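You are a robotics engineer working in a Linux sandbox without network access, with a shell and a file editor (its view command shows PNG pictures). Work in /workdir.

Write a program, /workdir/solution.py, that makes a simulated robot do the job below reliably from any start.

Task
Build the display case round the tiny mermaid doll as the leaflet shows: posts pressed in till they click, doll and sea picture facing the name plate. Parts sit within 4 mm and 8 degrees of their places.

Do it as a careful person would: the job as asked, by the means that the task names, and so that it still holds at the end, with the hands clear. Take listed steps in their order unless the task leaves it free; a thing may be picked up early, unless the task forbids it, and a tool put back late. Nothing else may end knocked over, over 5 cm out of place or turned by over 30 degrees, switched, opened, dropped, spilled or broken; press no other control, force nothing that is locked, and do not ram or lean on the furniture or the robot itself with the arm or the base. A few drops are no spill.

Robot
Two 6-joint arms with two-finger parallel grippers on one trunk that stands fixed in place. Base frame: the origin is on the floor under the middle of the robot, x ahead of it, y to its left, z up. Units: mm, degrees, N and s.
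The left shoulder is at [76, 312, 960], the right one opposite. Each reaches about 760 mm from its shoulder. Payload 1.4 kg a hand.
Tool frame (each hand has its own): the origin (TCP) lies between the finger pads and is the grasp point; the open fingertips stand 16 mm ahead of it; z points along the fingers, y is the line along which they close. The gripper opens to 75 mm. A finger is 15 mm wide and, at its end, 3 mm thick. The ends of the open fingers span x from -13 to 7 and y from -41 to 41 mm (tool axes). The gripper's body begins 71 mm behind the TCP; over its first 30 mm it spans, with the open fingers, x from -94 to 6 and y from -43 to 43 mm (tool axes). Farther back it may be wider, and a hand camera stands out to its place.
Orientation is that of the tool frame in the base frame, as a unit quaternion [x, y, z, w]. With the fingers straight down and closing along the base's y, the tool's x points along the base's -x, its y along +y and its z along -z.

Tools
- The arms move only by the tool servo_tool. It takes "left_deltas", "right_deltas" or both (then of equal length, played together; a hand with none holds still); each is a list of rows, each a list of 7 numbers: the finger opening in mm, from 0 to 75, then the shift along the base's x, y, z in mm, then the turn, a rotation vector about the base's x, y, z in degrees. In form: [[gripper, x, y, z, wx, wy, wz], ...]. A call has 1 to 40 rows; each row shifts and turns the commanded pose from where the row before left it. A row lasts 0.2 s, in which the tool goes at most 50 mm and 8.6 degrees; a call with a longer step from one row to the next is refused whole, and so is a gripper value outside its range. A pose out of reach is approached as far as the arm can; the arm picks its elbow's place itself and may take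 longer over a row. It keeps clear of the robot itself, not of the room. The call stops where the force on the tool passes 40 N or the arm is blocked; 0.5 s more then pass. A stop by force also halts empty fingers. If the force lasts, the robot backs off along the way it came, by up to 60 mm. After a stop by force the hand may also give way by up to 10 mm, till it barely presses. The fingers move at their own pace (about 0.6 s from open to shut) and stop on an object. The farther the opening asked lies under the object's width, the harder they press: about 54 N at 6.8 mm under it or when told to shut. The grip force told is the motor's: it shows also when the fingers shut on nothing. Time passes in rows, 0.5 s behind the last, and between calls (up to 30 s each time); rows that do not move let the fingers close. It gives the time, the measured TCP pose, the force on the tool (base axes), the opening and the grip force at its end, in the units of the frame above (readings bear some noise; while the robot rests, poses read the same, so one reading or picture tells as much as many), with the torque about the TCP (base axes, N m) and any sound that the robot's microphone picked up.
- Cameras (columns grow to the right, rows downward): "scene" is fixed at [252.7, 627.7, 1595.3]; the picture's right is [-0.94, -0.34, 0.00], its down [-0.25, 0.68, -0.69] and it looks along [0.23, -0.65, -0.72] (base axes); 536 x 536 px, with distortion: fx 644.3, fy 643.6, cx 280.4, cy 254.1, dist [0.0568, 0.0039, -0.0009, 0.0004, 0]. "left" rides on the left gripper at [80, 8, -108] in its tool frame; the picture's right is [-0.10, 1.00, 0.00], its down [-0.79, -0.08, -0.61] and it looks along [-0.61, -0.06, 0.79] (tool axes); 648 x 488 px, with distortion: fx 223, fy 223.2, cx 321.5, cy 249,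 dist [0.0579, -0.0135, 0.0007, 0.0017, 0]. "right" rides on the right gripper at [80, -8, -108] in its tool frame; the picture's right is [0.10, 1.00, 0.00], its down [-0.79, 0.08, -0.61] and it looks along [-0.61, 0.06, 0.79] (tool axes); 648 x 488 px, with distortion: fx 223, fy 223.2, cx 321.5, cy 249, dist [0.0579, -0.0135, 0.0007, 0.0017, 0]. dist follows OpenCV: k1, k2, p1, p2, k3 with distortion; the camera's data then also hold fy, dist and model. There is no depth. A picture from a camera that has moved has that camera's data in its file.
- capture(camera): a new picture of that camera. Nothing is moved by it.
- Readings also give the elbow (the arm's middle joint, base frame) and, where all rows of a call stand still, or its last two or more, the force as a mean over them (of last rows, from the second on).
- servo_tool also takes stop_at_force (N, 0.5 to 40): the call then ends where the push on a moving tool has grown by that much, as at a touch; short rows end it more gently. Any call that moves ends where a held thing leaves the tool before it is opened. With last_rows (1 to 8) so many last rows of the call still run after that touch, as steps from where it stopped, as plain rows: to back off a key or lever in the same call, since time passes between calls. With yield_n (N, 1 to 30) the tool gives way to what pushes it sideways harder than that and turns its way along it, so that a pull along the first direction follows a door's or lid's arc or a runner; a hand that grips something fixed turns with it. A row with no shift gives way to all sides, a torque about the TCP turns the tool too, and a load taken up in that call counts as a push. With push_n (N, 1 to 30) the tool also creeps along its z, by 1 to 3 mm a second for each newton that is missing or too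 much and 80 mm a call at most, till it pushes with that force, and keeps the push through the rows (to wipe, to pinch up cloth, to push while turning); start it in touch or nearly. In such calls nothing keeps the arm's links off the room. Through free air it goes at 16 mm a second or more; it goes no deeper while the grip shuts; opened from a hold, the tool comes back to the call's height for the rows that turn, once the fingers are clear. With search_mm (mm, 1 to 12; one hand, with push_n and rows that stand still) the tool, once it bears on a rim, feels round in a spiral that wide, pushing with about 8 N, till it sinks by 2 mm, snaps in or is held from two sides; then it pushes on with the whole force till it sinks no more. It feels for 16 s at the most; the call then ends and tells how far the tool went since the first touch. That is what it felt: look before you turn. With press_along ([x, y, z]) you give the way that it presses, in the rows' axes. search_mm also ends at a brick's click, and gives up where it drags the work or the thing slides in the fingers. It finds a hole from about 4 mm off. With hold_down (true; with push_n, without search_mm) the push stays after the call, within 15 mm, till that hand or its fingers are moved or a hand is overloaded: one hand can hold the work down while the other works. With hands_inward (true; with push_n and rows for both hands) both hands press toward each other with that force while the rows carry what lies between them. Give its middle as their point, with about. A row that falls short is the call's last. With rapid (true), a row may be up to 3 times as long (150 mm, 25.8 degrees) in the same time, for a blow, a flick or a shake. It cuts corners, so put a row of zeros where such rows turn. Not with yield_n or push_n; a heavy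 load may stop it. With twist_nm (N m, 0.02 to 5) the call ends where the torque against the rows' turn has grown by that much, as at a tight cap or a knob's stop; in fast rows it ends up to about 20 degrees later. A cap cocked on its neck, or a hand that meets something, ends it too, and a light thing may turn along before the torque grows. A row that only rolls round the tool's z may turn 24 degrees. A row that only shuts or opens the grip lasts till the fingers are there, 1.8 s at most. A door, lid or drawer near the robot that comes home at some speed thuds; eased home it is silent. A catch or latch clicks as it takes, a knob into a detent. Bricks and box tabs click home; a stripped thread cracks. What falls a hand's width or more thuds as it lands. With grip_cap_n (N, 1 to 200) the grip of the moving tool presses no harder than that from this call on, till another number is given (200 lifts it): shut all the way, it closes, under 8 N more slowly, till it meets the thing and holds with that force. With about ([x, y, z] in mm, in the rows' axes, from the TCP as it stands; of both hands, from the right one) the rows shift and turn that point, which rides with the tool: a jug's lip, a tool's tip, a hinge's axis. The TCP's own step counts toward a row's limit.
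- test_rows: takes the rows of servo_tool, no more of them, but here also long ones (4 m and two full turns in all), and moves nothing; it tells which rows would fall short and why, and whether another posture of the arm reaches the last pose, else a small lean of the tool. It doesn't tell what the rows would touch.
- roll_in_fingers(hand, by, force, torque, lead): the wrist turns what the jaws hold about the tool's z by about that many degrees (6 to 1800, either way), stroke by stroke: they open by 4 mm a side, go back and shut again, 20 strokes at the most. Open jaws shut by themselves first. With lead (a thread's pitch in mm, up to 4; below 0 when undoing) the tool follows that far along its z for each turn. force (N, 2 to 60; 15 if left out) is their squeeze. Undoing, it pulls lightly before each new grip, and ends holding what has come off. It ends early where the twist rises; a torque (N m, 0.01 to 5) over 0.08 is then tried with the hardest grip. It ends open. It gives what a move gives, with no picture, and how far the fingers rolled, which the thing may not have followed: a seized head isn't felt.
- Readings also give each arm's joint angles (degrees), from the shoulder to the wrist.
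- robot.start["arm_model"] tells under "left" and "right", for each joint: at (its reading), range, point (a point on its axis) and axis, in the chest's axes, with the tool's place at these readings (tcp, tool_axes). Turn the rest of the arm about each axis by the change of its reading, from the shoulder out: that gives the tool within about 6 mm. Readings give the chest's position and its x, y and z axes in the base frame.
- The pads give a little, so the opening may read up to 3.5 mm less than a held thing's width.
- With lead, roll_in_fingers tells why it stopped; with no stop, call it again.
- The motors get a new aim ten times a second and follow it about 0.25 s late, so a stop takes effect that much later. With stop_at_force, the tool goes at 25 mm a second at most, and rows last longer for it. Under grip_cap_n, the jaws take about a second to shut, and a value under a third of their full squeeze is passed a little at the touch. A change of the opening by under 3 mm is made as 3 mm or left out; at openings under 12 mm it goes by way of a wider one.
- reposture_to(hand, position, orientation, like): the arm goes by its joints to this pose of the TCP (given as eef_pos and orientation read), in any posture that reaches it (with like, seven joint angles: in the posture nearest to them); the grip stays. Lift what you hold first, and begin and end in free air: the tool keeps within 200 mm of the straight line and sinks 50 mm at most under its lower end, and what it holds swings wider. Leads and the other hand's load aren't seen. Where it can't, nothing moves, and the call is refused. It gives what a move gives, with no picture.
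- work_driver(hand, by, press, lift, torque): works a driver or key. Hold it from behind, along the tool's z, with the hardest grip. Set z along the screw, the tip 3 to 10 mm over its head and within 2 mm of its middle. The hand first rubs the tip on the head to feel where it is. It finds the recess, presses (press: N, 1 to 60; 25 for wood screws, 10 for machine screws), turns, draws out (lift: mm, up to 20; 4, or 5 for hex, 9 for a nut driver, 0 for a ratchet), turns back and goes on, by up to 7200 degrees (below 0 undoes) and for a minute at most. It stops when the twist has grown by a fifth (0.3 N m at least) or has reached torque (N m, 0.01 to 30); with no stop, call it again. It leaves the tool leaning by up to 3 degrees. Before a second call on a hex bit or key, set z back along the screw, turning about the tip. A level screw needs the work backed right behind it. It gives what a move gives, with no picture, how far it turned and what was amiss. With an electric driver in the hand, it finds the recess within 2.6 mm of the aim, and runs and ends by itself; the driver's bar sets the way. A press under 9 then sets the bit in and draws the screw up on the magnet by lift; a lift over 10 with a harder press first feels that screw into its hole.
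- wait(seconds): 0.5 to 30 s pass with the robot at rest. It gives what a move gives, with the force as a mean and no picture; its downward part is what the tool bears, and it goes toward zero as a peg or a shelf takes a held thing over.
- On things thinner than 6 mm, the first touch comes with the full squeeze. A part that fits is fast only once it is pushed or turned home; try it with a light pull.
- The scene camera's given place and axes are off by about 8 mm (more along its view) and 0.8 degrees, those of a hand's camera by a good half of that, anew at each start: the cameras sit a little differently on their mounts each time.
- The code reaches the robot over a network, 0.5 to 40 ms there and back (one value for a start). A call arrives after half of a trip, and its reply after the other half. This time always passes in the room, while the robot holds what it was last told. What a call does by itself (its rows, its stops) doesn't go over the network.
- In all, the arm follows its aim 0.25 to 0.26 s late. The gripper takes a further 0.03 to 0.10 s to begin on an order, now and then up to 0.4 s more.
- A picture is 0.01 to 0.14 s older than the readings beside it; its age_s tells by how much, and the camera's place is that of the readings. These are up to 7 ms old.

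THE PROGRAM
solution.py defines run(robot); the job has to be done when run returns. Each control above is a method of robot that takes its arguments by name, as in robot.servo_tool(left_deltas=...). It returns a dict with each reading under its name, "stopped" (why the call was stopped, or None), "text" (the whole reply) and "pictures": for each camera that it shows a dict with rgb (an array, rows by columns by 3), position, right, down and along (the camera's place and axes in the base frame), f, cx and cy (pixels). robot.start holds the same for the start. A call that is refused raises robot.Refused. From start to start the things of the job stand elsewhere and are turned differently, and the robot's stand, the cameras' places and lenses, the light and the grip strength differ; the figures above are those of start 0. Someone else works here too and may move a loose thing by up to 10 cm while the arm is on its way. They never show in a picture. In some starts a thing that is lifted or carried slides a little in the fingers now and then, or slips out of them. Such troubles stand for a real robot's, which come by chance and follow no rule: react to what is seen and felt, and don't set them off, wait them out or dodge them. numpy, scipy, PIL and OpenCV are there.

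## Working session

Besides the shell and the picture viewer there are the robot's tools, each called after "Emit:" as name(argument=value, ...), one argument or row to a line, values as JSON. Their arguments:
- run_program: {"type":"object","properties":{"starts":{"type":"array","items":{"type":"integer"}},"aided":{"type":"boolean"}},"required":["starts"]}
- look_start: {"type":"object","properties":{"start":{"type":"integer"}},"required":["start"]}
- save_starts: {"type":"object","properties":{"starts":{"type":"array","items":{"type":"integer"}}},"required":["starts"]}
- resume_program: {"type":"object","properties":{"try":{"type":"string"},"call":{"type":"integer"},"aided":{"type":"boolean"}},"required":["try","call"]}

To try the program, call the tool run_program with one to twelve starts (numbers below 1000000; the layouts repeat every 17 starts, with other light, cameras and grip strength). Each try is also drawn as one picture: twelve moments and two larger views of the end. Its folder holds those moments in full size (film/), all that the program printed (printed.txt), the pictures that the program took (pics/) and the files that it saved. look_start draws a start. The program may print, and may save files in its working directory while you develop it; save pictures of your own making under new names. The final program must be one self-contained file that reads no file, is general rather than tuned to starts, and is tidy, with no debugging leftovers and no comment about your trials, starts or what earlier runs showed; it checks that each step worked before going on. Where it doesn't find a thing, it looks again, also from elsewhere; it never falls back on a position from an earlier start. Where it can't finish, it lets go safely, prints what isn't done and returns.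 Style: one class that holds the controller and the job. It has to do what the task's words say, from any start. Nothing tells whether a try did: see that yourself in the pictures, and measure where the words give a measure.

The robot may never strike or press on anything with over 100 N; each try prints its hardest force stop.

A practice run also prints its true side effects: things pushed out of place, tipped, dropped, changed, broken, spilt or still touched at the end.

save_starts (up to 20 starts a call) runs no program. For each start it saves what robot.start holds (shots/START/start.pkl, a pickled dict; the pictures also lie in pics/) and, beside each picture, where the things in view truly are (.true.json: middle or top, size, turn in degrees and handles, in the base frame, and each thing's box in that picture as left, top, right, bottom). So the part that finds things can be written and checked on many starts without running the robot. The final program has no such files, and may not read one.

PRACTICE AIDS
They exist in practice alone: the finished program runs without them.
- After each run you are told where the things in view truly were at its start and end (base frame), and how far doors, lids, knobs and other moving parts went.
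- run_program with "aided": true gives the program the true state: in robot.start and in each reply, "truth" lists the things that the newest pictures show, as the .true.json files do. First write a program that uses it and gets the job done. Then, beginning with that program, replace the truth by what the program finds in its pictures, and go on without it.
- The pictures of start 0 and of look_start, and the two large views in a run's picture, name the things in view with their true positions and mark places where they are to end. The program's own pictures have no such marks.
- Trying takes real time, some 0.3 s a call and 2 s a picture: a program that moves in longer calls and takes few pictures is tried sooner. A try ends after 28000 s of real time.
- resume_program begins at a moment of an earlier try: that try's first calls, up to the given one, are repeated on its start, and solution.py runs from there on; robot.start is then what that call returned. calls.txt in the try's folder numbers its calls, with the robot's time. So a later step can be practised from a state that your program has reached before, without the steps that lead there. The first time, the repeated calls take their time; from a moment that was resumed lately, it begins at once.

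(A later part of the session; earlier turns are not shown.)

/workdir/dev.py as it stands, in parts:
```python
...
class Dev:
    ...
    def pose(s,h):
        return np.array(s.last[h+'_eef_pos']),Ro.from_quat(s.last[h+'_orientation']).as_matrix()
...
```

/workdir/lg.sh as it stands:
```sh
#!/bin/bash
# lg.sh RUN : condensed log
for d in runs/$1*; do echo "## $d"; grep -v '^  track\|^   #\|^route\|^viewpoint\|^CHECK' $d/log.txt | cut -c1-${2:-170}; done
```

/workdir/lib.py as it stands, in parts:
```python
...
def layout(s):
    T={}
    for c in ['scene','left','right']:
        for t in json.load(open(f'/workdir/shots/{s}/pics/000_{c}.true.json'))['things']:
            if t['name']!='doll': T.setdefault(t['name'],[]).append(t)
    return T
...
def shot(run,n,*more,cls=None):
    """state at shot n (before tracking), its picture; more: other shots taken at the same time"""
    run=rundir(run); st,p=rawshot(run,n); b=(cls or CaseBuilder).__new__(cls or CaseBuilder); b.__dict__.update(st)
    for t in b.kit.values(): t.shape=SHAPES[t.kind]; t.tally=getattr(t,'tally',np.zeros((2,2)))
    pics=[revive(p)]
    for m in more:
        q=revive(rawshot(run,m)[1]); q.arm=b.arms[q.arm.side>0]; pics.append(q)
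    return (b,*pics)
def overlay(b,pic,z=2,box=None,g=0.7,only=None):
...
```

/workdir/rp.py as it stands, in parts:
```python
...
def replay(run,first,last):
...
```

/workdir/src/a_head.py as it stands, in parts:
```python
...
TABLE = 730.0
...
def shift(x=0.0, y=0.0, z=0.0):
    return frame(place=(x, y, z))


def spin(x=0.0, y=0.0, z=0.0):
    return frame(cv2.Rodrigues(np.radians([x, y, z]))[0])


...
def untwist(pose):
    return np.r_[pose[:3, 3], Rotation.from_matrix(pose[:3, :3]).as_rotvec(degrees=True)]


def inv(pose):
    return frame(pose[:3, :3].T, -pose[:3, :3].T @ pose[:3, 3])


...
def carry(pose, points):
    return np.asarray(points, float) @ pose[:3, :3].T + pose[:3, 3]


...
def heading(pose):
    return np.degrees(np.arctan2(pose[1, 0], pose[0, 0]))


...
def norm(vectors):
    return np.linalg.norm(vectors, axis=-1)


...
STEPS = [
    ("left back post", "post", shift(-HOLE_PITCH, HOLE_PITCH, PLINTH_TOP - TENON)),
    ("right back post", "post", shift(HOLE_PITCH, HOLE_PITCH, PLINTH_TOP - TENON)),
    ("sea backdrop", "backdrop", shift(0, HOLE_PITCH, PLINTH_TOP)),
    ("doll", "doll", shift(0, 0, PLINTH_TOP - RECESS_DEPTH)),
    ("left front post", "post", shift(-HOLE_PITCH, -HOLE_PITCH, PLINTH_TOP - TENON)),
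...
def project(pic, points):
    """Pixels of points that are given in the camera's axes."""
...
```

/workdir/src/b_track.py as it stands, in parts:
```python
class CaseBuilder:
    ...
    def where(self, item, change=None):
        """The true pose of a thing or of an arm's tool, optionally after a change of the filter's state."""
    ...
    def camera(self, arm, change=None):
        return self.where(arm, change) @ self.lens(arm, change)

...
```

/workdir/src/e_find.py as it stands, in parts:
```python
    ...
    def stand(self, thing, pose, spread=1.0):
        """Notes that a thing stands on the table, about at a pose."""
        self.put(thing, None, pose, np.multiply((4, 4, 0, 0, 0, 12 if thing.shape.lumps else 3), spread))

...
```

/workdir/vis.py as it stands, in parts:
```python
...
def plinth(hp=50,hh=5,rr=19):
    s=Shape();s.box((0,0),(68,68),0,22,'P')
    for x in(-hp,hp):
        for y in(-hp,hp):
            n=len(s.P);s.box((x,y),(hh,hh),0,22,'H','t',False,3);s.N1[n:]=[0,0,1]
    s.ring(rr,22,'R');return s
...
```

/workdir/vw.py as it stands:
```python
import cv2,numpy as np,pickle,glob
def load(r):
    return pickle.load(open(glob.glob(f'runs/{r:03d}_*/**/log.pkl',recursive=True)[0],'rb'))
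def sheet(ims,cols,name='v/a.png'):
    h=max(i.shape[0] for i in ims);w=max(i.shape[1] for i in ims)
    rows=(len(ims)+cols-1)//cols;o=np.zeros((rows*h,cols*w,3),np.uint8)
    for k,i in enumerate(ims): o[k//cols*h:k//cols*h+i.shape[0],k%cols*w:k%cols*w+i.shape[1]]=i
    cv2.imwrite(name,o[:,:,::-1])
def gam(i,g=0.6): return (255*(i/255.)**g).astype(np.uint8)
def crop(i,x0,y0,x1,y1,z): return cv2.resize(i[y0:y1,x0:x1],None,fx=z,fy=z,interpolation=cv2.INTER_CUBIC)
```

```bash
cd /workdir && python3 rp.py 019_start3 3 60 | cut -c1-250 | grep -v "^search\|^try"; ./lg.sh 019_start2 130 | grep -v "^search\|^close\|^try\|^all_in\|^place\|^bring\|^lower\|^lift" | head -120
```

```text
  track r3 plinth:96 
  track l4 plinth:87 
  track r5 plinth:97 
  track l6 plinth:94 
  track r7 plinth:67 
  track r7 doll:70 
  track r8 plinth:94 
  track r8 lid:93 
  track r9 plinth:100 lid:82 
  track r9 rack:80 pane0:78 pane1:65 pane2:61 backdrop:59 
  track r10 plinth:93 doll:74 lid:71 rack:71 
  track r10 block:94 post0:83 post1:92 post2:95 
  track l11 plinth:85 doll:77 lid:85 rack:73 block:88 post0:65 post1:74 post2:50 post3:72 pane0:56 pane1:74 pane2:71 backdrop:68 
  track r12 plinth:96 doll:87 lid:100 rack:94 block:51 post0:100 post1:79 post2:77 post3:78 pane0:65 backdrop:49 
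  track r13 plinth:97 doll:76 lid:82 rack:78 block:46 post1:75 post2:66 post3:82 pane0:65 
  track l14 plinth:81 doll:77 lid:84 rack:72 block:84 post0:70 post1:74 post2:50 post3:64 pane0:62 pane1:71 pane2:74 backdrop:66 
  track r15 plinth:92 doll:79 lid:91 rack:90 block:60 post1:75 post2:71 post3:81 pane0:64 backdrop:43 
  track l16 plinth:79 doll:72 lid:82 rack:77 block:82 post1:74 post2:67 post3:60 pane0:57 pane1:64 pane2:57 backdrop:70 LOOSE:rack[2 1 0 0 0 0] 
  track r17 plinth:98 doll:79 lid:99 rack:94 block:87 post0:94 post1:75 post2:100 post3:76 pane1:98 pane2:69 backdrop:59 
  track l18 plinth:87 doll:81 lid:83 rack:74 block:86 post0:73 post1:80 post2:67 post3:60 pane0:48 pane1:74 pane2:65 backdrop:69 
  track r19 plinth:97 lid:84 rack:78 block:97 post0:98 post1:79 post2:86 post3:96 pane0:65 pane1:54 pane2:67 backdrop:71 
  track l20 plinth:78 doll:77 lid:79 rack:74 block:89 post0:64 post1:74 post2:66 post3:33 pane0:55 pane1:83 pane2:75 backdrop:69 LOOSE:all 
  track r21 plinth:100 lid:86 rack:83 block:96 post0:91 post1:82 post2:88 post3:94 pane0:67 pane1:52 pane2:66 backdrop:87 LOOSE:backdrop[ 0  0  0  0 -1  0] 
  track l22 plinth:78 doll:75 lid:81 rack:74 block:84 post0:68 post1:74 post2:66 post3:66 pane0:56 pane1:73 pane2:72 backdrop:66 
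  track r23 plinth:100 lid:85 rack:79 block:96 post0:93 post1:79 post2:89 post3:91 pane0:65 pane1:51 pane2:59 backdrop:81 
  track l24 plinth:81 doll:79 lid:83 rack:73 block:89 post0:70 post1:75 post2:73 post3:62 pane0:59 pane1:55 pane2:64 backdrop:65 
  track r25 plinth:99 lid:88 rack:80 block:97 post0:93 post1:81 post2:90 post3:95 pane0:66 pane1:52 pane2:60 backdrop:82 
  track l26 plinth:80 doll:81 lid:80 rack:72 block:88 post0:74 post1:80 post2:71 post3:68 pane0:55 pane1:55 pane2:55 backdrop:67 
  track r27 plinth:100 lid:89 rack:79 block:94 post0:91 post1:81 post2:82 post3:92 pane0:66 pane1:51 pane2:62 backdrop:85 
  track l28 plinth:78 doll:79 lid:80 rack:71 block:80 post0:62 post1:78 post2:69 post3:70 pane0:48 pane1:71 pane2:70 backdrop:67 
  track r29 plinth:99 lid:87 rack:80 block:95 post0:89 post1:80 post2:88 post3:94 pane0:65 pane1:52 pane2:63 backdrop:85 
  track l30 plinth:78 doll:78 lid:83 rack:71 block:81 post0:66 post1:77 post2:70 post3:68 pane0:66 pane1:71 pane2:62 backdrop:67 LOOSE:pane 0[ 0  0  0  1 -1  0] 
  track r31 plinth:100 lid:87 rack:80 block:96 post0:91 post1:82 post2:89 post3:92 pane0:67 pane1:52 pane2:66 backdrop:83 
  track l32 plinth:79 doll:80 lid:82 rack:62 block:83 post0:60 post1:76 post2:66 post3:67 pane0:65 pane1:77 pane2:59 backdrop:71 LOOSE:pane 0[ 0  0  0  1 -1  0] 
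  track r33 plinth:100 lid:85 rack:81 block:97 post0:92 post1:82 post2:93 post3:92 pane0:63 pane1:50 pane2:59 backdrop:80 
  track l34 plinth:80 doll:78 lid:84 rack:77 block:83 post0:65 post1:76 post2:62 post3:70 pane0:35 pane1:56 pane2:63 backdrop:69 LOOSE:rack[1 0 0 0 0 0] 
  track r35 plinth:99 lid:87 rack:83 block:95 post0:91 post1:83 post2:90 post3:92 pane0:65 pane1:46 pane2:57 backdrop:76 
  track l36 plinth:82 doll:73 lid:84 rack:70 block:85 post0:62 post1:76 post2:64 post3:72 pane0:46 pane1:62 pane2:59 backdrop:69 
  track r37 plinth:99 lid:86 rack:83 block:94 post0:89 post1:81 post2:89 post3:91 pane0:63 pane1:47 pane2:55 backdrop:83 
  track l38 plinth:79 doll:75 lid:81 rack:66 block:80 post0:64 post1:75 post2:64 post3:63 pane0:64 pane1:60 pane2:60 backdrop:70 LOOSE:pane 0[0 0 1 0 0 1] 
  track r39 plinth:99 lid:87 rack:83 block:97 post0:86 post1:83 post2:87 post3:92 pane0:64 pane1:49 pane2:60 backdrop:75 LOOSE:pane 0[ 0 -1 -1  0  0 -1] 
  track l40 plinth:81 doll:80 lid:85 rack:72 block:77 post0:67 post1:71 post2:65 post3:63 pane0:51 pane1:57 pane2:50 backdrop:73 
  track r41 plinth:99 lid:88 rack:84 block:97 post0:86 post1:84 post2:89 post3:91 pane0:61 pane1:54 pane2:62 backdrop:81 
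  track l42 plinth:80 doll:80 lid:82 rack:67 block:76 post0:63 post1:76 post2:65 post3:63 pane0:48 pane1:60 pane2:51 backdrop:67 
  track r43 plinth:100 lid:87 rack:78 block:97 post0:89 post1:81 post2:87 post3:94 pane0:63 pane1:49 pane2:56 backdrop:81 
  track l44 plinth:81 doll:77 lid:83 rack:75 block:78 post0:65 post1:81 post2:72 post3:64 pane0:43 pane1:58 pane2:55 backdrop:73 LOOSE:rack[1 0 0 0 0 0] 
  track r45 plinth:100 lid:85 rack:79 block:98 post0:87 post1:81 post2:89 post3:93 pane0:62 pane1:53 pane2:58 backdrop:81 
  track l46 plinth:79 doll:79 lid:80 rack:61 block:79 post0:67 post1:76 post2:68 post3:60 pane0:61 pane1:69 pane2:60 backdrop:73 LOOSE:pane 0[0 0 1 0 1 0] 
  track r47 plinth:99 lid:88 rack:79 block:97 post0:90 post1:80 post2:87 post3:92 pane0:65 pane1:51 pane2:58 backdrop:81 LOOSE:pane 0[ 0  0 -1  1 -1  0] 
  track l48 plinth:80 doll:76 lid:82 rack:78 block:79 post0:64 post1:76 post2:68 post3:66 pane0:54 pane1:60 pane2:53 backdrop:72 LOOSE:rack[1 0 0 0 0 0] 
  track r49 plinth:98 lid:85 rack:82 block:97 post0:92 post1:83 post2:90 post3:91 pane0:65 pane1:52 pane2:59 backdrop:77 
  track l50 plinth:82 doll:74 lid:83 rack:72 block:78 post0:70 post1:77 post2:65 post3:61 pane0:61 pane1:62 pane2:54 backdrop:72 LOOSE:pane 0[0 0 1 0 1 0] 
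  track r51 plinth:98 lid:86 rack:79 block:97 post0:94 post1:82 post2:88 post3:91 pane0:67 pane1:49 pane2:58 backdrop:79 LOOSE:pane 0[ 0  0 -1  0 -1  0] 
  track l52 plinth:80 doll:78 lid:82 rack:74 block:80 post0:69 post1:80 post2:68 post3:61 pane0:63 pane1:66 pane2:59 backdrop:67 LOOSE:pane 0[0 0 1 0 1 0] 
  track r53 plinth:99 lid:84 rack:80 block:98 post0:88 post1:78 post2:89 post3:91 pane0:65 pane1:50 pane2:60 backdrop:81 LOOSE:pane 0[ 0  0 -1  0 -1  0] 
  track l54 plinth:80 doll:75 lid:83 rack:78 block:76 post0:67 post1:79 post2:68 post3:58 pane0:63 pane1:66 pane2:57 backdrop:73 LOOSE:rack[1 0 0 0 0 0] 
  track r55 plinth:98 lid:87 rack:82 block:97 post0:89 post1:81 post2:91 post3:91 pane0:65 pane1:52 pane2:60 backdrop:78 
  track l56 plinth:79 doll:77 lid:82 rack:72 block:79 post0:72 post1:77 post2:68 post3:63 pane0:57 pane1:68 pane2:57 backdrop:71 
  track r57 plinth:97 lid:89 rack:80 block:97 post0:91 post1:84 post2:89 post3:92 pane0:60 pane1:47 pane2:54 backdrop:77 LOOSE:backdrop[ 0  0 -1 -1 -1  0] 
  track l58 plinth:79 doll:78 lid:82 rack:72 block:76 post0:66 post1:79 post2:68 post3:63 pane0:50 pane1:70 pane2:55 backdrop:72 
  track r59 plinth:97 lid:86 rack:82 block:96 post0:90 post1:82 post2:91 post3:90 pane0:69 pane1:50 pane2:58 backdrop:78 
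  track l60 plinth:80 doll:75 lid:85 rack:72 block:77 post0:67 post1:77 post2:66 post3:62 pane0:47 pane1:73 pane2:57 backdrop:72 
## runs/019_start2
===== left back post 160.8
choose((post 0,post 1,post 2,post 3),plinth,[-50.  50.  11.]y0) -> [post 3 left az180 ln25 x0 z108 rooms [33. 51.] clear 16 worth 
pick() -> True cpu1 astray [   7.4  151.7   -4.5   -0.6    0.  -114.7]
align([ 0. -0.]) -> None cpu1 astray [-0.6 -0.  16.1  0.2  0.  -0.1]
TEXT heard: snap 
seat_post([ 0. -0.]) -> True cpu0 astray [-1.8 -0.6 -0.7  0.1  0.   0.2]
release() -> True cpu1 astray [ 0.   0.1 -0.  -0.  -0.3 -0.1]
===== right back post 205.8
choose((post 0,post 1,post 2),plinth,[50. 50. 11.]y0) -> [post 1 left az-90 ln25 x0 z108 rooms [36. 43.] clear 26 worth -2.5] cpu0
pick() -> True cpu2 astray [-90.9  23.   -4.5   0.2   0.3 -24.7]
align([-0. -0.]) -> None cpu1 astray [-0.2 -0.2 17.   0.1  0.1  0.2]
TEXT heard: snap 
seat_post([-0. -0.]) -> True cpu0 astray [-0.7  1.4 -1.1  0.2 -0.  -0. ]
release() -> True cpu1 astray [ 0.2  0.   0.   0.3 -0.1 -0.1]
===== sea backdrop 241.1
choose((backdrop),plinth,[ 0. 50. 22.]y0) -> [backdrop left az-0 ln30 x0 z98 rooms [28. 31.] clear 21 worth -3.4] cpu0 
choose((backdrop),plinth,[ 0. 50. 22.]y0) -> [backdrop left az-0 ln30 x0 z98 rooms [28. 31.] clear 21 worth -3.4] cpu0 
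pick() -> True cpu2 astray [-159.6   87.6  -17.1   -0.1    0.5   -1.7]
align([0. 0.]) -> None cpu1 astray [ -0.3   0.5 120.    0.   -0.1   0.2]
seat_pane([0. 0.]) -> False cpu1 astray [  1.4   0.3 115.    0.3  -0.1   0.4]
align([-0.  0.]) -> None cpu1 astray [  0.6   0.  121.7   0.2   0.4   0.1]
seat_pane([-0.  0.]) -> True cpu3 astray [-0.1 -2.8  1.8 -1.  -0.1  1. ]
release() -> True cpu1 astray [ 0.   1.1  1.7  0.7  0.  -0.2]
===== doll 290.6
choose((doll),plinth,[ 0.  0. 16.]y0) -> [doll left az90 ln25 x0 z85 rooms [49. 49.] clear 16 worth -2.7] cpu0 
pick() -> True cpu1 astray [127.6 -68.8 -16.1   0.1  -1.3 -42.8]
align([-0.  0.]) -> None cpu1 astray [ 0.3  0.5 10.8  0.1 -0.2  0. ]
set_down([-0.  0.]) -> True cpu1 astray [-0.6 -0.5 -0.7 -0.2  0.   0.1]
release() -> True cpu1 astray [-0.6 -0.5 -0.4  0.3  0.1  0.2]
===== left front post 324.7
choose((post 0,post 2),plinth,[-50. -50.  11.]y0) -> [post 2 left az180 ln25 x0 z108 rooms [21. 36.] clear 16 worth -3.5] cpu0 
pick() -> True cpu2 astray [-175.3 -145.7   -4.5    0.3   -0.3  -24.2]
align([-0.  0.]) -> None cpu1 astray [ 0.6 -0.1 14.9 -0.1 -0.1  0.1]
seat_post([-0.  0.]) -> False cpu0 astray [ 2.1  1.5 11.7  0.4 -0.3  0.2]
align([0. 0.]) -> None cpu0 astray [ 0.7 -0.1 14.8  0.2 -0.1 -0. ]
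seat_post([0. 0.]) -> False cpu0 astray [ 0.7  0.1  3.9  0.3 -0.1  0.3]
align([0.02 0.02]) -> None cpu2 astray [ 0.3 -0.1 15.6  0.   0.1  0.2]
TEXT heard: snap 
seat_post([0.02 0.02]) -> True cpu0 astray [-0.9 -0.   0.6 -0.   0.2  0.1]
release() -> True cpu0 astray [-0.2  0.4 -0.   0.3 -0.   0.2]
===== right front post 404.2
choose((post 0),plinth,[ 50. -50.  11.]y0) -> [post 0 left az-90 ln25 x0 z108 rooms [27. 51.] clear 33 worth -2.7] cpu0 
pick() -> True cpu1 astray [ 127.7 -115.3   -4.5    0.2    0.8   64.7]
align([-0.  0.]) -> None cpu1 astray [ 0.   0.5 14.6  0.2 -0.3 -0.1]
TEXT heard: snap 
seat_post([-0.  0.]) -> True cpu0 astray [-0.6 -0.2 -0.4 -0.  -0.  -0.2]
release() -> True cpu0 astray [-0.6 -0.5 -0.   0.2  0.  -0.3]
===== left pane 439.8
choose((pane 1,pane 2),plinth,[-50.   0.  22.]y90) -> [pane 2 left az-0 ln30 x0 z98 rooms [28. 39.] clear 21 worth -3.0] cpu1 
choose((pane 1,pane 2),plinth,[-50.   0.  22.]y90) -> [pane 2 left az-0 ln30 x0 z98 rooms [28. 39.] clear 21 worth -3.0] cpu1 
pick() -> True cpu2 astray [ 93.5 112.9 -17.    0.4   0.1 -93.2]
align([ 0. -0.]) -> None cpu1 astray [ -0.6  -0.5 119.3  -0.1   0.1   0.1]
seat_pane([ 0. -0.]) -> True cpu3 astray [-0.4 -0.1  0.1  0.2  0.3 -0.1]
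release() -> True cpu1 astray [ 0.  -0.  -0.3  0.  -0.   0. ]
===== right pane 486.7
choose((pane 1),plinth,[50.  0. 22.]y90) -> [pane 1 left az-0 ln30 x0 z98 rooms [28. 34.] clear 21 worth -3.2] cpu0 
choose((pane 1),plinth,[50.  0. 22.]y90) -> [pane 1 left az-0 ln30 x0 z98 rooms [28. 34.] clear 21 worth -3.2] cpu0 
pick() -> True cpu1 astray [ 47.5 216.2 -17.    0.1  -0.2 -93.2]
align([0. 0.]) -> None cpu1 astray [  0.6   0.  121.   -0.   -0.1   0.1]
seat_pane([0. 0.]) -> True cpu4 astray [-0.3  0.2 -0.  -0.1  0.  -0.2]
release() -> True cpu1 astray [ 0.  -0.1  0.7 -0.2 -0.1 -0.2]
===== front pane 534.3
choose((pane 0),plinth,[  0. -50.  22.]y0) -> [pane 0 left az-0 ln30 x0 z98 rooms [27. 37.] clear 21 worth -3.1] cpu0 
choose((pane 0),plinth,[  0. -50.  22.]y0) -> [pane 0 left az-0 ln30 x0 z98 rooms [27. 37.] clear 21 worth -3.1] cpu0 
pick() -> True cpu2 astray [-168.8   52.8  -16.9    0.5    0.2   -3.4]
align([-0. -0.]) -> None cpu2 astray [  0.3   0.5 119.9   0.   -0.2   0. ]
seat_pane([-0. -0.]) -> True cpu4 astray [ 0.2  0.1  0.9 -0.2 -0.1  0.2]
release() -> True cpu1 astray [-0.  -0.2  1.3 -0.3 -0.4  0. ]
===== lid 594.1
choose((lid),plinth,[  0.   0. 137.]y0) -> [lid left az-45 ln25 x0 z31 rooms [25. 51.] clear 14 worth -3.1] cpu0 
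pick() -> True cpu2 astray [ 195.5  -94.1 -136.9   -0.3   -0.3   -0. ]
align([-0. -0.]) -> None cpu0 astray [0.5 0.  8.8 0.2 0.2 0.2]
set_down([-0. -0.]) -> True cpu0 astray [-0.8  1.1 -3.3  0.3  0.2  0.2]
release() -> False cpu0 astray [-0.2 -0.1 -6.4  0.2  0.  -0.2]
choose((lid),plinth,[  0.   0. 137.]y0) -> [lid left az-45 ln25 x0 z31 rooms [51. 51.] clear 26 worth -2.0] cpu0 
pick() -> True cpu1 astray [-0.   0.5 -6.6 -0.1  0.  -0.2]
align([-0.  0.]) -> None cpu1 astray [-0.1  0.5 10.6  0.1  0.  -0. ]
set_down([-0.  0.]) -> True cpu0 astray [-2.6  2.8  0.2  0.   0.  -0.1]
release() -> False cpu0 astray [-2.3 -0.  -2.6  0.1 -2.1  1.1]
choose((lid),plinth,[  0.   0. 137.]y0) -> [lid left az-30 ln25 x0 z31 rooms [51. 51.] clear 28 worth -2.0] cpu0 
pick() -> True cpu1 astray [-2.7  0.6 -3.1  0.2 -3.3  0.5]
align([-0. -0.]) -> None cpu1 astray [-0.3 -0.2 10.1 -0.1  0.  -0.1]
set_down([-0. -0.]) -> True cpu0 astray [-4.4  3.9  0.3  0.3  0.4 -0.2]
release() -> False cpu0 astray [-0.8  0.6 -3.1 -0.2 -2.   1.1]
choose((lid),plinth,[  0.   0. 137.]y0) -> [lid left az-30 ln25 x0 z31 rooms [51. 51.] clear 28 worth -2.0] cpu0 
pick() -> True cpu1 astray [-0.3  1.  -3.6  1.4 -1.3  0.5]
align([-0.  0.]) -> None cpu0 astray [ 0.5 -0.  10.8 -0.2 -0.1  0.1]
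set_down([-0.  0.]) -> True cpu0 astray [-3.4  3.5  0.4  0.3  0.2 -0. ]
release() -> False cpu0 astray [ 0.1  0.6 -2.8 -0.3 -1.8  0.6]
choose((lid),plinth,[  0.   0. 137.]y0) -> [lid left az-30 ln25 x0 z31 rooms [52. 51.] clear 28 worth -2.0] cpu0 
pick() -> True cpu1 astray [-0.3  1.1 -3.4 -0.  -3.3  0.9]
align([-0.  0.]) -> None cpu2 astray [-2.1  0.7  9.1  0.3  0.3 -0.1]
set_down([-0.  0.]) -> True cpu0 astray [-5.6  4.   0.   0.2  0.1 -0.1]
release() -> False cpu1 astray [-3.8  1.7  0.1 -3.1 -2.4  0.5]
choose((lid),plinth,[  0.   0. 137.]y0) -> [lid left az-30 ln25 x0 z31 rooms [48. 51.] clear 29 worth -2.0] cpu0 
pick() -> True cpu1 astray [-4.7  1.8  0.  -3.5 -3.5  0.5]
align([-0.  0.]) -> None cpu1 astray [-0.4  0.3 10.5  0.   0.1  0. ]
set_down([-0.  0.]) -> True cpu0 astray [-3.7  3.5  0.3  0.3  0.2  0. ]
TRUE MOVE case lid [394.0, 265.0, 887.0] -54.0 -> [395.0, 270.0, 883.0] -55.0 4
release() -> False cpu0 astray [-0.3  4.6 -3.  -3.2  0.1 -0.4]
END 779.1 9
```

```bash
cd /workdir && ./lg.sh 019_start3 130 | grep -v "^close\|^all_in\|^place\|^bring\|^lift" | awk '/===== sea/{exit} {print}' | head -90; ./lg.sh 019_start2 130 | awk '/===== left back/{exit} {print}'
```

```text
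## runs/019_start3
search((pic3),plinth) -> ([434.7 -63.4 730. ]y-6,0.83) cpu1 
try_out(plinth,[434.7 -63.4 730. ]y-6,(pic3),8) -> True cpu0 
search((pic3,pic4,pic5,pic6),doll) -> ([ 352.6 -172.7  730. ]y125,0.68) cpu5 
search((pic7),doll,[ 352.6 -172.7  730. ]y125,35) -> ([ 355.4 -170.1  730. ]y88,0.68) cpu1 
try_out(doll,[ 355.4 -170.1  730. ]y88,(pic7)) -> True cpu0 
search((pic3,pic4,pic5,pic6,pic7),lid) -> ([ 611.5 -175.6  730. ]y-9,0.86) cpu1 
search((pic3,pic4,pic5,pic6,pic7,pic8),lid,[ 611.5 -175.6  730. ]y-9,35) -> ([ 615.6 -175.3  730. ]y-8,0.86) cpu2 
try_out(lid,[ 615.6 -175.3  730. ]y-8,(pic8)) -> True cpu0 
search((pic3,pic4,pic5,pic6,pic7,pic8),rack) -> ([526.4  90.9 730. ]y-101,0.72) cpu4 
search((pic3,pic4,pic5,pic6,pic7,pic8,pic9),rack,[526.4  90.9 730. ]y-101,35) -> ([527.   92.1 730. ]y-101,0.76) cpu4 
try_out(rack,[527.   92.1 730. ]y-101,(pic9)) -> True cpu0 
search((pic3,pic4,pic5,pic6,pic7,pic8,pic9),block) -> ([ 461.6 -192.3  730. ]y-98,0.62) cpu5 
search((pic3,pic4,pic5,pic6,pic7,pic8,pic9,pic10),block,[ 461.6 -192.3  730. ]y-98,35) -> ([ 461.4 -195.   730. ]y-98,0.66) cpu5 
try_out(block,[ 461.4 -195.   730. ]y-98,(pic10)) -> True cpu0 
===== left back post 55.3
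choose((post 0,post 1,post 2,post 3),plinth,[-50.  50.  11.]y0) -> [post 0 right az180 ln25 x0 z108 rooms [39. 21.] clear 17 worth
pick() -> True cpu2 astray [ 28.2 162.6  -4.5   0.2  -0.1  89.5]
search((pic18,pic19),doll,[ 350.  -169.1  730. ]y112,125) -> ([ 356.8 -172.8  730. ]y68,0.59) cpu2 
try_out(doll,[ 356.8 -172.8  730. ]y68,(pic18,pic19)) -> True cpu0 
align([-0.  0.]) -> None cpu1 astray [-0.2  0.4 14.1  0.1 -0.  -0.1]
lower(10.00) -> 12.20 cpu0 astray [-0.7 -0.9 12.2 -0.2  0.1 -0.1]
seat_post([-0.  0.]) -> False cpu0 astray [ 1.6  1.4  9.6  0.1 -0.3 -0. ]
align([0. 0.]) -> None cpu3 astray [-0.3 -0.7 13.2 -0.3  0.1 -0. ]
lower(10.00) -> 11.88 cpu0 astray [-1.3 -0.6 11.9 -0.2  0.2 -0.1]
seat_post([0. 0.]) -> False cpu0 astray [ 0.5  1.2  7.6 -0.2  0.1 -0. ]
align([0.07 0.12]) -> None cpu1 astray [-0.5 -0.6 16.5 -0.1  0.2  0.1]
lower(10.00) -> 13.46 cpu0 astray [-1.2 -1.3 13.5 -0.2  0.3  0.1]
seat_post([0.07 0.12]) -> False cpu0 astray [1.7 1.5 7.7 0.  0.1 0.1]
align([ 0.2  -0.26]) -> None cpu1 astray [ 0.2  0.4 15.7  0.   0.   0.1]
lower(10.00) -> 14.67 cpu0 astray [-2.1 -0.6 14.7 -0.2  0.3 -0. ]
seat_post([ 0.2  -0.26]) -> False cpu0 astray [ 2.9  3.2  7.4  0.3 -0.3  0.2]
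align([0.02 0.39]) -> None cpu1 astray [-0.2 -0.4 16.5 -0.1  0.1 -0.1]
lower(10.00) -> 12.42 cpu0 astray [-0.9 -1.1 12.4 -0.2  0.2 -0.1]
seat_post([0.02 0.39]) -> False cpu0 astray [ 1.6  1.1  7.6  0.1 -0.1  0.1]
align([-0.06 -0.4 ]) -> None cpu3 astray [-1.1  0.2 14.6 -0.1  0.2 -0.1]
lower(10.00) -> 10.10 cpu0 astray [-1.9  0.2 10.1 -0.2  0.3 -0.1]
seat_post([-0.06 -0.4 ]) -> False cpu0 astray [-0.9  1.3  6.8 -0.2  0.2  0. ]
align([ 0.94 -0.89]) -> None cpu3 astray [-0.5  1.5 15.3  0.1 -0.3  0. ]
lower(10.00) -> 8.34 cpu0 astray [-1.3  2.   8.3  0.1 -0.  -0. ]
seat_post([ 0.94 -0.89]) -> False cpu0 astray [ 1.5  3.7  4.4  0.3 -0.3  0.2]
align([-0.29 -0.45]) -> None cpu2 astray [-0.6  0.5 15.6 -0.1 -0.  -0.1]
lower(10.00) -> 10.67 cpu0 astray [ 0.9  0.  10.7 -0.1 -0.1  0. ]
seat_post([-0.29 -0.45]) -> False cpu0 astray [ 5.2  5.5  5.   0.6 -0.8  0. ]
align([-0. -0.]) -> None cpu2 astray [ 0.2  0.5 19.9  0.2  0.1  0.1]
lower(-2,3,[-0. -0.]) -> 5.05 cpu0 astray [ 0.6 -0.5  5.  -0.   0.1 -0.5]
set_down([-0. -0.]) -> False cpu1 astray [ 0.5 -0.4  5.9  0.   0.1 -0.4]
align([-0.  0.]) -> None cpu3 astray [ 0.1  1.1 21.3 -0.   0.   0. ]
lower(-2,3,[-0.  0.]) -> -0.23 cpu0 astray [-0.6  1.  -0.2 -0.1  0.2  0.1]
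set_down([-0.  0.]) -> True cpu1 astray [-1.1  0.5 -0.3 -0.1  0.2  0.2]
release() -> False cpu1 astray [-0.1  0.2  0.  -0.1 -0.1  0. ]
choose((post 0,post 1,post 2,post 3),plinth,[-50.  50.  11.]y0) -> [post 0 right az180 ln25 x0 z108 rooms [40. 22.] clear 17 worth
pick() -> True cpu2 astray [ 27.9 162.4  -4.5   0.2  -0.3  89.6]
align([-0.  0.]) -> None cpu3 astray [-0.4 -1.8 17.6 -0.5  0.6  0.3]
lower(10.00) -> 15.83 cpu0 astray [ 0.1 -1.6 15.8 -0.4  0.5  0.3]
TEXT heard: snap 
seat_post([-0.  0.]) -> True cpu0 astray [ 1.5 -0.   1.2  0.1  0.1  0.4]
release() -> True cpu1 astray [ 0.8  0.3  0.   0.   0.7 -0.2]
===== right back post 396.7
choose((post 1,post 2,post 3),plinth,[50. 50. 11.]y0) -> [post 2 right az90 ln25 x0 z108 rooms [48. 36.] clear 25 worth -2.5] cpu0
pick() -> True cpu2 astray [106.5 -27.8  -4.5  -0.1  -0.2  -1.4]
align([-0. -0.]) -> None cpu1 astray [-0.3  0.7 15.8  0.   0.3  0. ]
lower(10.00) -> 10.13 cpu0 astray [ 0.6  0.4 10.1  0.   0.3 -0.1]
TEXT heard: snap 
seat_post([-0. -0.]) -> True cpu0 astray [ 0.4  1.2 -1.6  0.2  0.1  0. ]
release() -> True cpu1 astray [ 0.3  0.2  0.  -0.3 -0.1 -0. ]
## runs/019_start2
search((pic3),plinth) -> ([400.2 263.5 730. ]y36,0.87) cpu0 
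try_out(plinth,[400.2 263.5 730. ]y36,(pic3),8) -> True cpu0 
search((pic4),plinth,[403.9 263.  730. ]y-54,90) -> ([410.9 255.1 730. ]y-54,0.69) cpu0 
search((pic6),plinth,[403.9 263.1 730. ]y-54,90) -> ([397.1 243.  730. ]y-54,0.86) cpu1 
search((pic3,pic4,pic5,pic6),doll) -> ([418.5 118.  730. ]y-105,0.75) cpu4 
close_look(doll) -> right cpu0 
search((pic7),doll,[418.5 118.  730. ]y-105,35) -> ([419.7 117.9 730. ]y-100,0.67) cpu0 
try_out(doll,[419.7 117.9 730. ]y-100,(pic7)) -> True cpu0 
search((pic3,pic4,pic5,pic6,pic7),lid) -> ([620.6 299.9 730. ]y38,0.82) cpu1 
close_look(lid) -> left cpu0 
search((pic8),plinth,[401.1 263.4 730. ]y-54,90) -> ([391.6 311.6 730. ]y-59,0.33) cpu0 
search((pic3,pic4,pic5,pic6,pic7,pic8),lid,[620.6 299.9 730. ]y38,35) -> ([619.1 296.  730. ]y36,0.81) cpu1 
try_out(lid,[619.1 296.  730. ]y36,(pic8)) -> False cpu0 
search((pic3,pic4,pic5,pic6,pic7,pic8),rack) -> ([361.8 433.7 730. ]y-57,0.73) cpu4 
close_look(rack) -> left cpu0 
search((pic3,pic4,pic5,pic6,pic7,pic8,pic9),rack,[361.8 433.7 730. ]y-57,35) -> ([360.5 437.6 730. ]y-57,0.73) cpu4 
try_out(rack,[360.5 437.6 730. ]y-57,(pic9)) -> True cpu0 
search((pic3,pic4,pic5,pic6,pic7,pic8,pic9),block) -> ([527.8 191.9 730. ]y103,0.67) cpu5 
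close_look(block) -> left cpu0 
search((pic10),plinth,[400. 264. 730.]y-54,90) -> ([400.2 263.9 730. ]y-53,0.64) cpu1 
search((pic3,pic4,pic5,pic6,pic7,pic8,pic9,pic10),block,[527.8 191.9 730. ]y103,35) -> ([527.3 191.9 730. ]y103,0.75) cpu5 
try_out(block,[527.3 191.9 730. ]y103,(pic10)) -> True cpu0 
search((pic3,pic4,pic5,pic6,pic11),lid) -> ([616.  301.1 730. ]y37,0.82) cpu1 
close_look(lid) -> left cpu0 
search((pic12),plinth,[399.7 264.1 730. ]y-54,90) -> ([471.3 261.8 730. ]y-66,0.29) cpu0 
search((pic3,pic4,pic5,pic6,pic11,pic12),lid,[616.  301.1 730. ]y37,35) -> ([616.  300.7 730. ]y36,0.82) cpu1 
try_out(lid,[616.  300.7 730. ]y36,(pic12)) -> False cpu0 
search((pic3,pic4,pic5,pic6,pic11,pic13),lid) -> ([610.7 298.7 730. ]y35,0.82) cpu2 
close_look(lid) -> left cpu0 
search((pic14),plinth,[399.4 264.3 730. ]y-54,90) -> ([432.4 285.7 730. ]y-36,0.32) cpu0 
search((pic3,pic4,pic5,pic6,pic11,pic13,pic14),lid,[610.7 298.7 730. ]y35,35) -> ([614.9 304.3 730. ]y38,0.83) cpu2 
try_out(lid,[614.9 304.3 730. ]y38,(pic14)) -> False cpu0 
search((pic15),plinth,[399.4 264.5 730. ]y-54,90) -> ([411.9 232.9 730. ]y-28,0.35) cpu0 
search((pic3,pic4,pic5,pic6,pic11,pic13,pic15),lid) -> ([613.3 305.8 730. ]y38,0.84) cpu2 
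close_look(lid) -> left cpu0 
search((pic16),plinth,[399.4 264.4 730. ]y-54,90) -> ([431.7 302.6 730. ]y-53,0.32) cpu0 
search((pic3,pic4,pic5,pic6,pic11,pic13,pic15,pic16),lid,[613.3 305.8 730. ]y38,35) -> ([612.9 302.  730. ]y38,0.83) cpu2 
try_out(lid,[612.9 302.  730. ]y38,(pic16)) -> False cpu0 
search((pic17),plinth,[399.1 264.3 730. ]y-54,90) -> ([440.1 254.9 730. ]y-84,0.36) cpu0 
search((pic4,pic5,pic6,pic11,pic13,pic15,pic17),lid) -> ([609.  303.6 730. ]y39,0.87) cpu2 
close_look(lid) -> left cpu0 
search((pic18),plinth,[399.1 264.3 730. ]y-54,90) -> ([427.7 288.8 730. ]y-34,0.32) cpu0 
search((pic4,pic5,pic6,pic11,pic13,pic15,pic17,pic18),lid,[609.  303.6 730. ]y39,35) -> ([610.3 300.  730. ]y37,0.87) cpu2 
try_out(lid,[610.3 300.  730. ]y37,(pic18)) -> False cpu0 
search((pic5,pic6,pic11,pic13,pic15,pic17,pic19),lid) -> ([610.2 299.6 730. ]y37,0.87) cpu2 
close_look(lid) -> left cpu0 
search((pic20),plinth,[398.8 264.  730. ]y-54,90) -> ([450.1 243.  730. ]y-20,0.32) cpu0 
search((pic5,pic6,pic11,pic13,pic15,pic17,pic19,pic20),lid,[610.2 299.6 730. ]y37,35) -> ([609.4 301.5 730. ]y35,0.86) cpu2 
try_out(lid,[609.4 301.5 730. ]y35,(pic20)) -> False cpu0 
search((pic6,pic11,pic13,pic15,pic17,pic19,pic21),lid) -> ([609.9 303.9 730. ]y36,0.86) cpu2 
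close_look(lid) -> left cpu0 
search((pic22),plinth,[396.1 264.2 730. ]y-54,90) -> ([456.4 239.1 730. ]y-9,0.32) cpu0 
search((pic6,pic11,pic13,pic15,pic17,pic19,pic21,pic22),lid,[609.9 303.9 730. ]y36,35) -> ([609.4 303.7 730. ]y37,0.87) cpu2 
try_out(lid,[609.4 303.7 730. ]y37,(pic22)) -> False cpu0 
search((pic11,pic13,pic15,pic17,pic19,pic21,pic23),lid) -> ([609.6 303.  730. ]y36,0.87) cpu2 
close_look(lid) -> left cpu0 
search((pic24),plinth,[395.7 263.6 730. ]y-54,90) -> ([425.2 283.8 730. ]y-37,0.34) cpu0 
search((pic11,pic13,pic15,pic17,pic19,pic21,pic23,pic24),lid,[609.6 303.  730. ]y36,35) -> ([613.8 301.1 730. ]y36,0.86) cpu2 
try_out(lid,[613.8 301.1 730. ]y36,(pic24)) -> False cpu0 
search((pic13,pic15,pic17,pic19,pic21,pic23,pic25),lid) -> ([607.2 300.9 730. ]y36,0.86) cpu2 
close_look(lid) -> left cpu0 
search((pic13,pic15,pic17,pic19,pic21,pic23,pic25,pic26),lid,[607.2 300.9 730. ]y36,35) -> ([608.9 301.  730. ]y38,0.87) cpu2 
try_out(lid,[608.9 301.  730. ]y38,(pic26)) -> True cpu0 
```

```bash
cd /workdir && cat > t11.py <<'EOF'
from lib import *
import rp
rp.say=lambda *a:None
import lib; lib.say=lambda *a:None
b=rp.replay('019_start3',3,23)
ims=[]
for n in (22,23):
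    o,pic=shot('019_start3',n); pic.arm=b.arms[pic.arm.side>0]; th=b.kit['post 0']
    c=project(pic,carry(inv(b.camera(pic.arm))@b.where(th),(0,0,20))).astype(int); box=(c[0]-50,c[1]-50,c[0]+50,c[1]+50)
    ims+=[overlay(b,pic,6,box),overlay(b,pic,6,box,only=[])]
    print(n, norm(b.camera(pic.arm)[:3,3]-b.where(th)[:3,3]), untwist(inv(b.plinth.pose@STEPS[0][2])@b.where(th)), untwist(inv(o.plinth.pose@STEPS[0][2])@o.where(o.kit['post 0'])))
sheet(ims,2)
o,pic=shot('019_start2',8); o.stand(o.kit['lid'],shift(619.1,296,730)@spin(z=36)); cv2.imwrite('v/b.png',overlay(o,pic,2)[:,:,::-1])
EOF
python3 t11.py
```

```text
22 285.8484178751228 [  0.18  -1.78  20.67  -0.14  -0.39 -89.75] [ -0.73  -0.63  20.21  -0.1   -0.07 -89.91]
23 211.70416072629837 [  0.18  -1.78  20.67  -0.14  -0.39 -89.75] [ -0.73  -0.63  20.21  -0.1   -0.07 -89.91]
```

View /workdir/v/a.png

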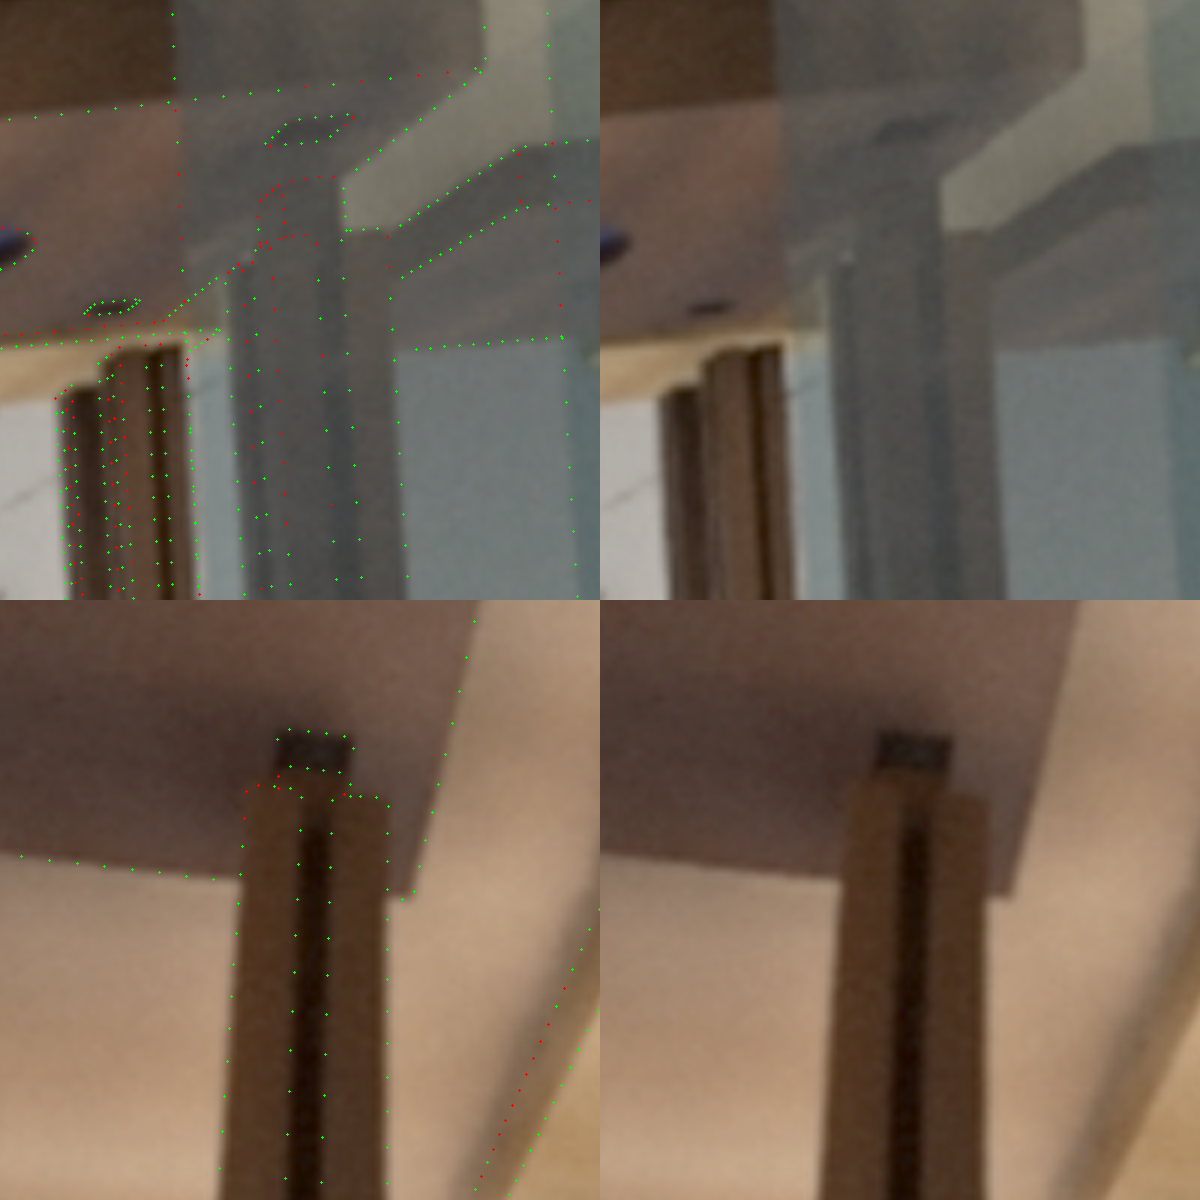

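View /workdir/v/b.png

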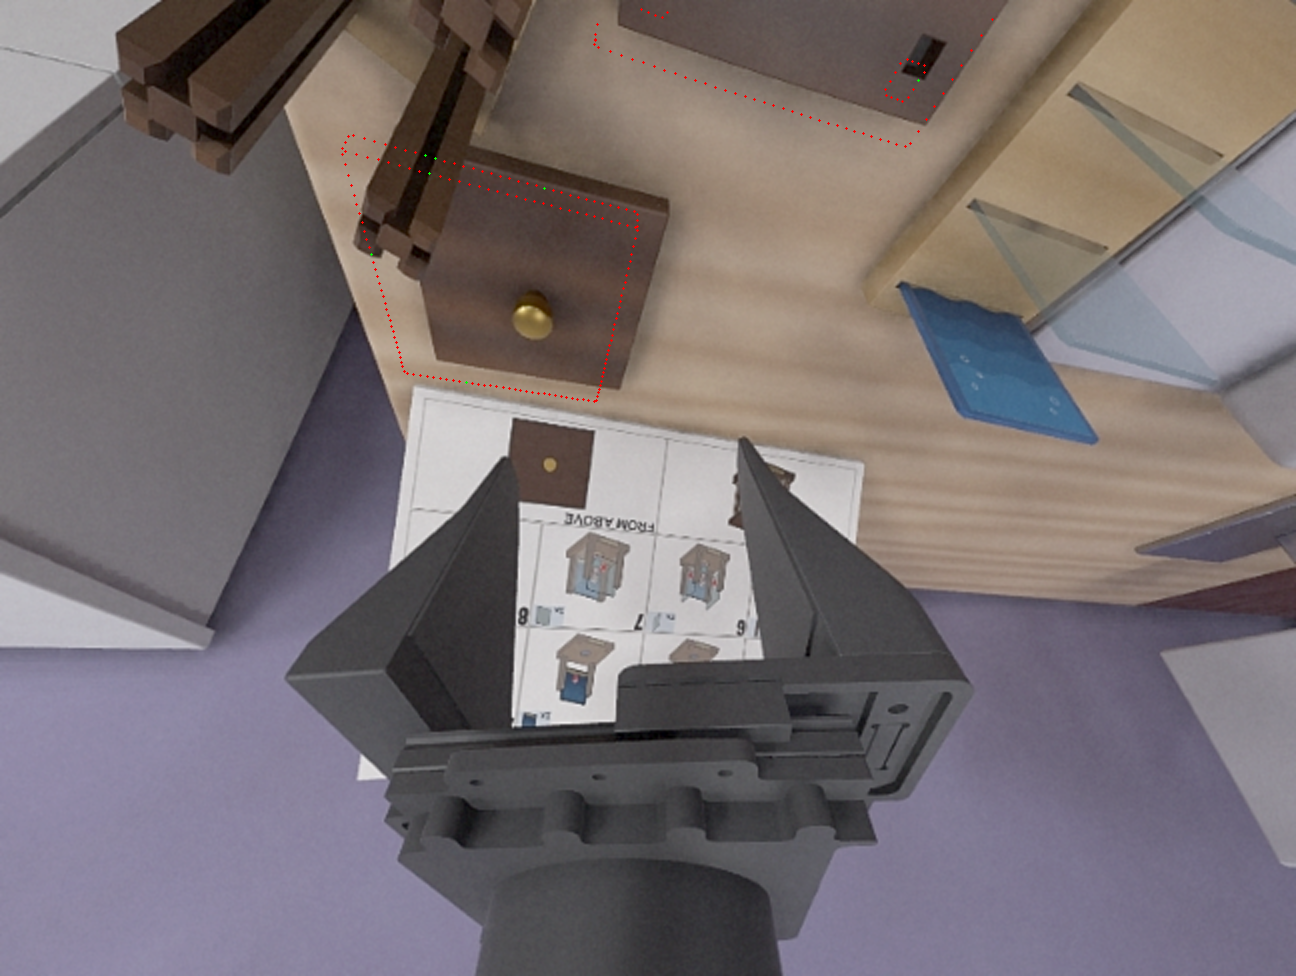

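```bash
cd /workdir && python3 rp.py 019_start2 3 12 | cut -c1-200 | grep track; cat > t12.py <<'EOF'
from lib import *
for s in range(17):
    T=layout(s); P=lambda t: shift(*t['centre'][:2],TABLE)@spin(z=t['yaw']); B=inv(P(T['case plinth'][0])); o=[]
    R=P(T['sea backdrop'][0])@shift(0,-67.5)
    f=lambda M:f"({M[0,3]:.0f},{M[1,3]:.0f},{heading(M):.0f})"
    print(s,'plinth',f(inv(B)),'rack',f(B@R),*[f"{n.split()[-1]} {f(B@P(T[n][0]))}" for n in ('case lid','post block','tiny mermaid doll','closed laptop','photo printer') if n in T], T.get('closed laptop',[{}])[0].get('size'))
print(T['photo printer'][0], sorted({n for s in range(17) for n in layout(s)}))
EOF
python3 t12.py
```

```text
  track r3 plinth:97 
  track l4 plinth:100 
  track r5 plinth:90 
  track l6 plinth:99 
  track r7 plinth:86 
  track r7 doll:87 
  track l8 plinth:90 
  track l9 plinth:96 doll:89 
  track l9 rack:87 pane0:76 pane1:78 pane2:73 backdrop:96 LOOSE:all 
  track l10 plinth:98 doll:86 
  track l10 block:91 post0:56 post1:79 post2:77 post3:78 
  track r11 doll:58 
  track l12 plinth:90 block:99 post1:99 post2:98 post3:96 
0 plinth (434,11,-99) rack (-160,37,2) lid (95,195,-0) block (117,65,10) doll (152,-57,32) laptop (-395,55,90) printer (-493,69,90) [230.0, 320.0, 16.0]
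1 plinth (434,81,-99) rack (-161,41,-11) lid (87,194,2) block (134,50,-0) doll (128,-56,32) laptop (-396,55,90) printer (-493,69,90) [230.0, 320.0, 16.0]
2 plinth (399,264,-54) rack (-164,71,-4) lid (94,195,0) block (132,61,-25) doll (127,-69,-43) laptop (-395,55,90) printer (-494,69,90) [230.0, 320.0, 16.0]
3 plinth (434,-60,-99) rack (-157,75,-4) lid (94,195,-0) block (134,50,-0) doll (125,-61,-149) laptop (-395,55,90) printer (-493,69,90) [230.0, 320.0, 16.0]
4 plinth (434,81,-99) rack (-162,100,-4) lid (87,190,-5) block (132,39,-32) doll (134,-51,30) laptop (-396,55,90) [230.0, 320.0, 16.0]
5 plinth (434,11,-99) rack (-151,15,-0) lid (94,195,-0) doll (-99,161,-71) laptop (-395,55,90) printer (-493,69,90) [230.0, 320.0, 16.0]
6 plinth (434,152,-99) rack (-157,33,13) lid (94,195,-0) block (134,50,-0) doll (125,-52,36) laptop (-395,55,90) [230.0, 320.0, 16.0]
7 plinth (398,117,-99) rack (-168,69,9) lid (95,195,-0) block (134,51,-0) doll (138,-65,-49) laptop (-395,55,90) printer (-493,70,90) [230.0, 320.0, 16.0]
8 plinth (434,81,-99) rack (-171,78,6) lid (94,195,-0) block (134,50,-0) doll (126,-48,42) laptop (-396,55,90) printer (-493,69,90) [230.0, 320.0, 16.0]
9 plinth (399,264,-54) rack (-162,24,9) lid (94,195,0) block (139,51,-18) doll (178,-50,108) laptop (-395,55,90) printer (-494,69,90) [230.0, 320.0, 16.0]
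10 plinth (434,11,-99) rack (-175,40,3) lid (80,199,1) block (134,50,-0) doll (158,-57,42) laptop (-395,55,90) [230.0, 320.0, 16.0]
11 plinth (398,117,-99) rack (-148,96,5) lid (94,195,-0) doll (127,-55,34) laptop (-395,55,90) printer (-493,70,90) [230.0, 320.0, 16.0]
12 plinth (434,11,-99) rack (-173,65,-7) lid (89,190,-2) doll (135,-51,30) laptop (-395,55,90) printer (-493,69,90) [230.0, 320.0, 16.0]
13 plinth (434,-60,-99) rack (-170,16,2) lid (94,195,-0) block (134,43,-3) doll (121,-61,54) laptop (-395,55,90) printer (-493,69,90) [230.0, 320.0, 16.0]
14 plinth (434,81,-99) rack (-176,17,2) lid (94,195,-0) doll (134,-51,30) laptop (-396,55,90) printer (-493,69,90) [230.0, 320.0, 16.0]
15 plinth (436,80,-101) rack (-172,30,7) lid (86,196,2) block (131,51,4) doll (172,-58,-131) laptop (-399,39,92) [230.0, 320.0, 16.0]
16 plinth (399,264,-54) rack (-164,66,10) lid (94,195,0) block (134,50,0) doll (131,-54,33) laptop (-395,55,90) printer (-494,69,90) [230.0, 320.0, 16.0]
{'name': 'photo printer', 'centre': [165.0, 704.0, 783.0], 'size': [200.0, 160.0, 75.0], 'yaw': 36.0, 'tilt': 0, 'foot_top_z': [745.0, 820.0], 'box': [78, 75, 211, 182]} ['case lid', 'case plinth', 'clear pane', 'closed laptop', 'display case leaflet', 'grooved post', 'mermaid doll', 'photo printer', 'post block', 'sea backdrop', 'slotted block', 'tiny mermaid doll']
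```

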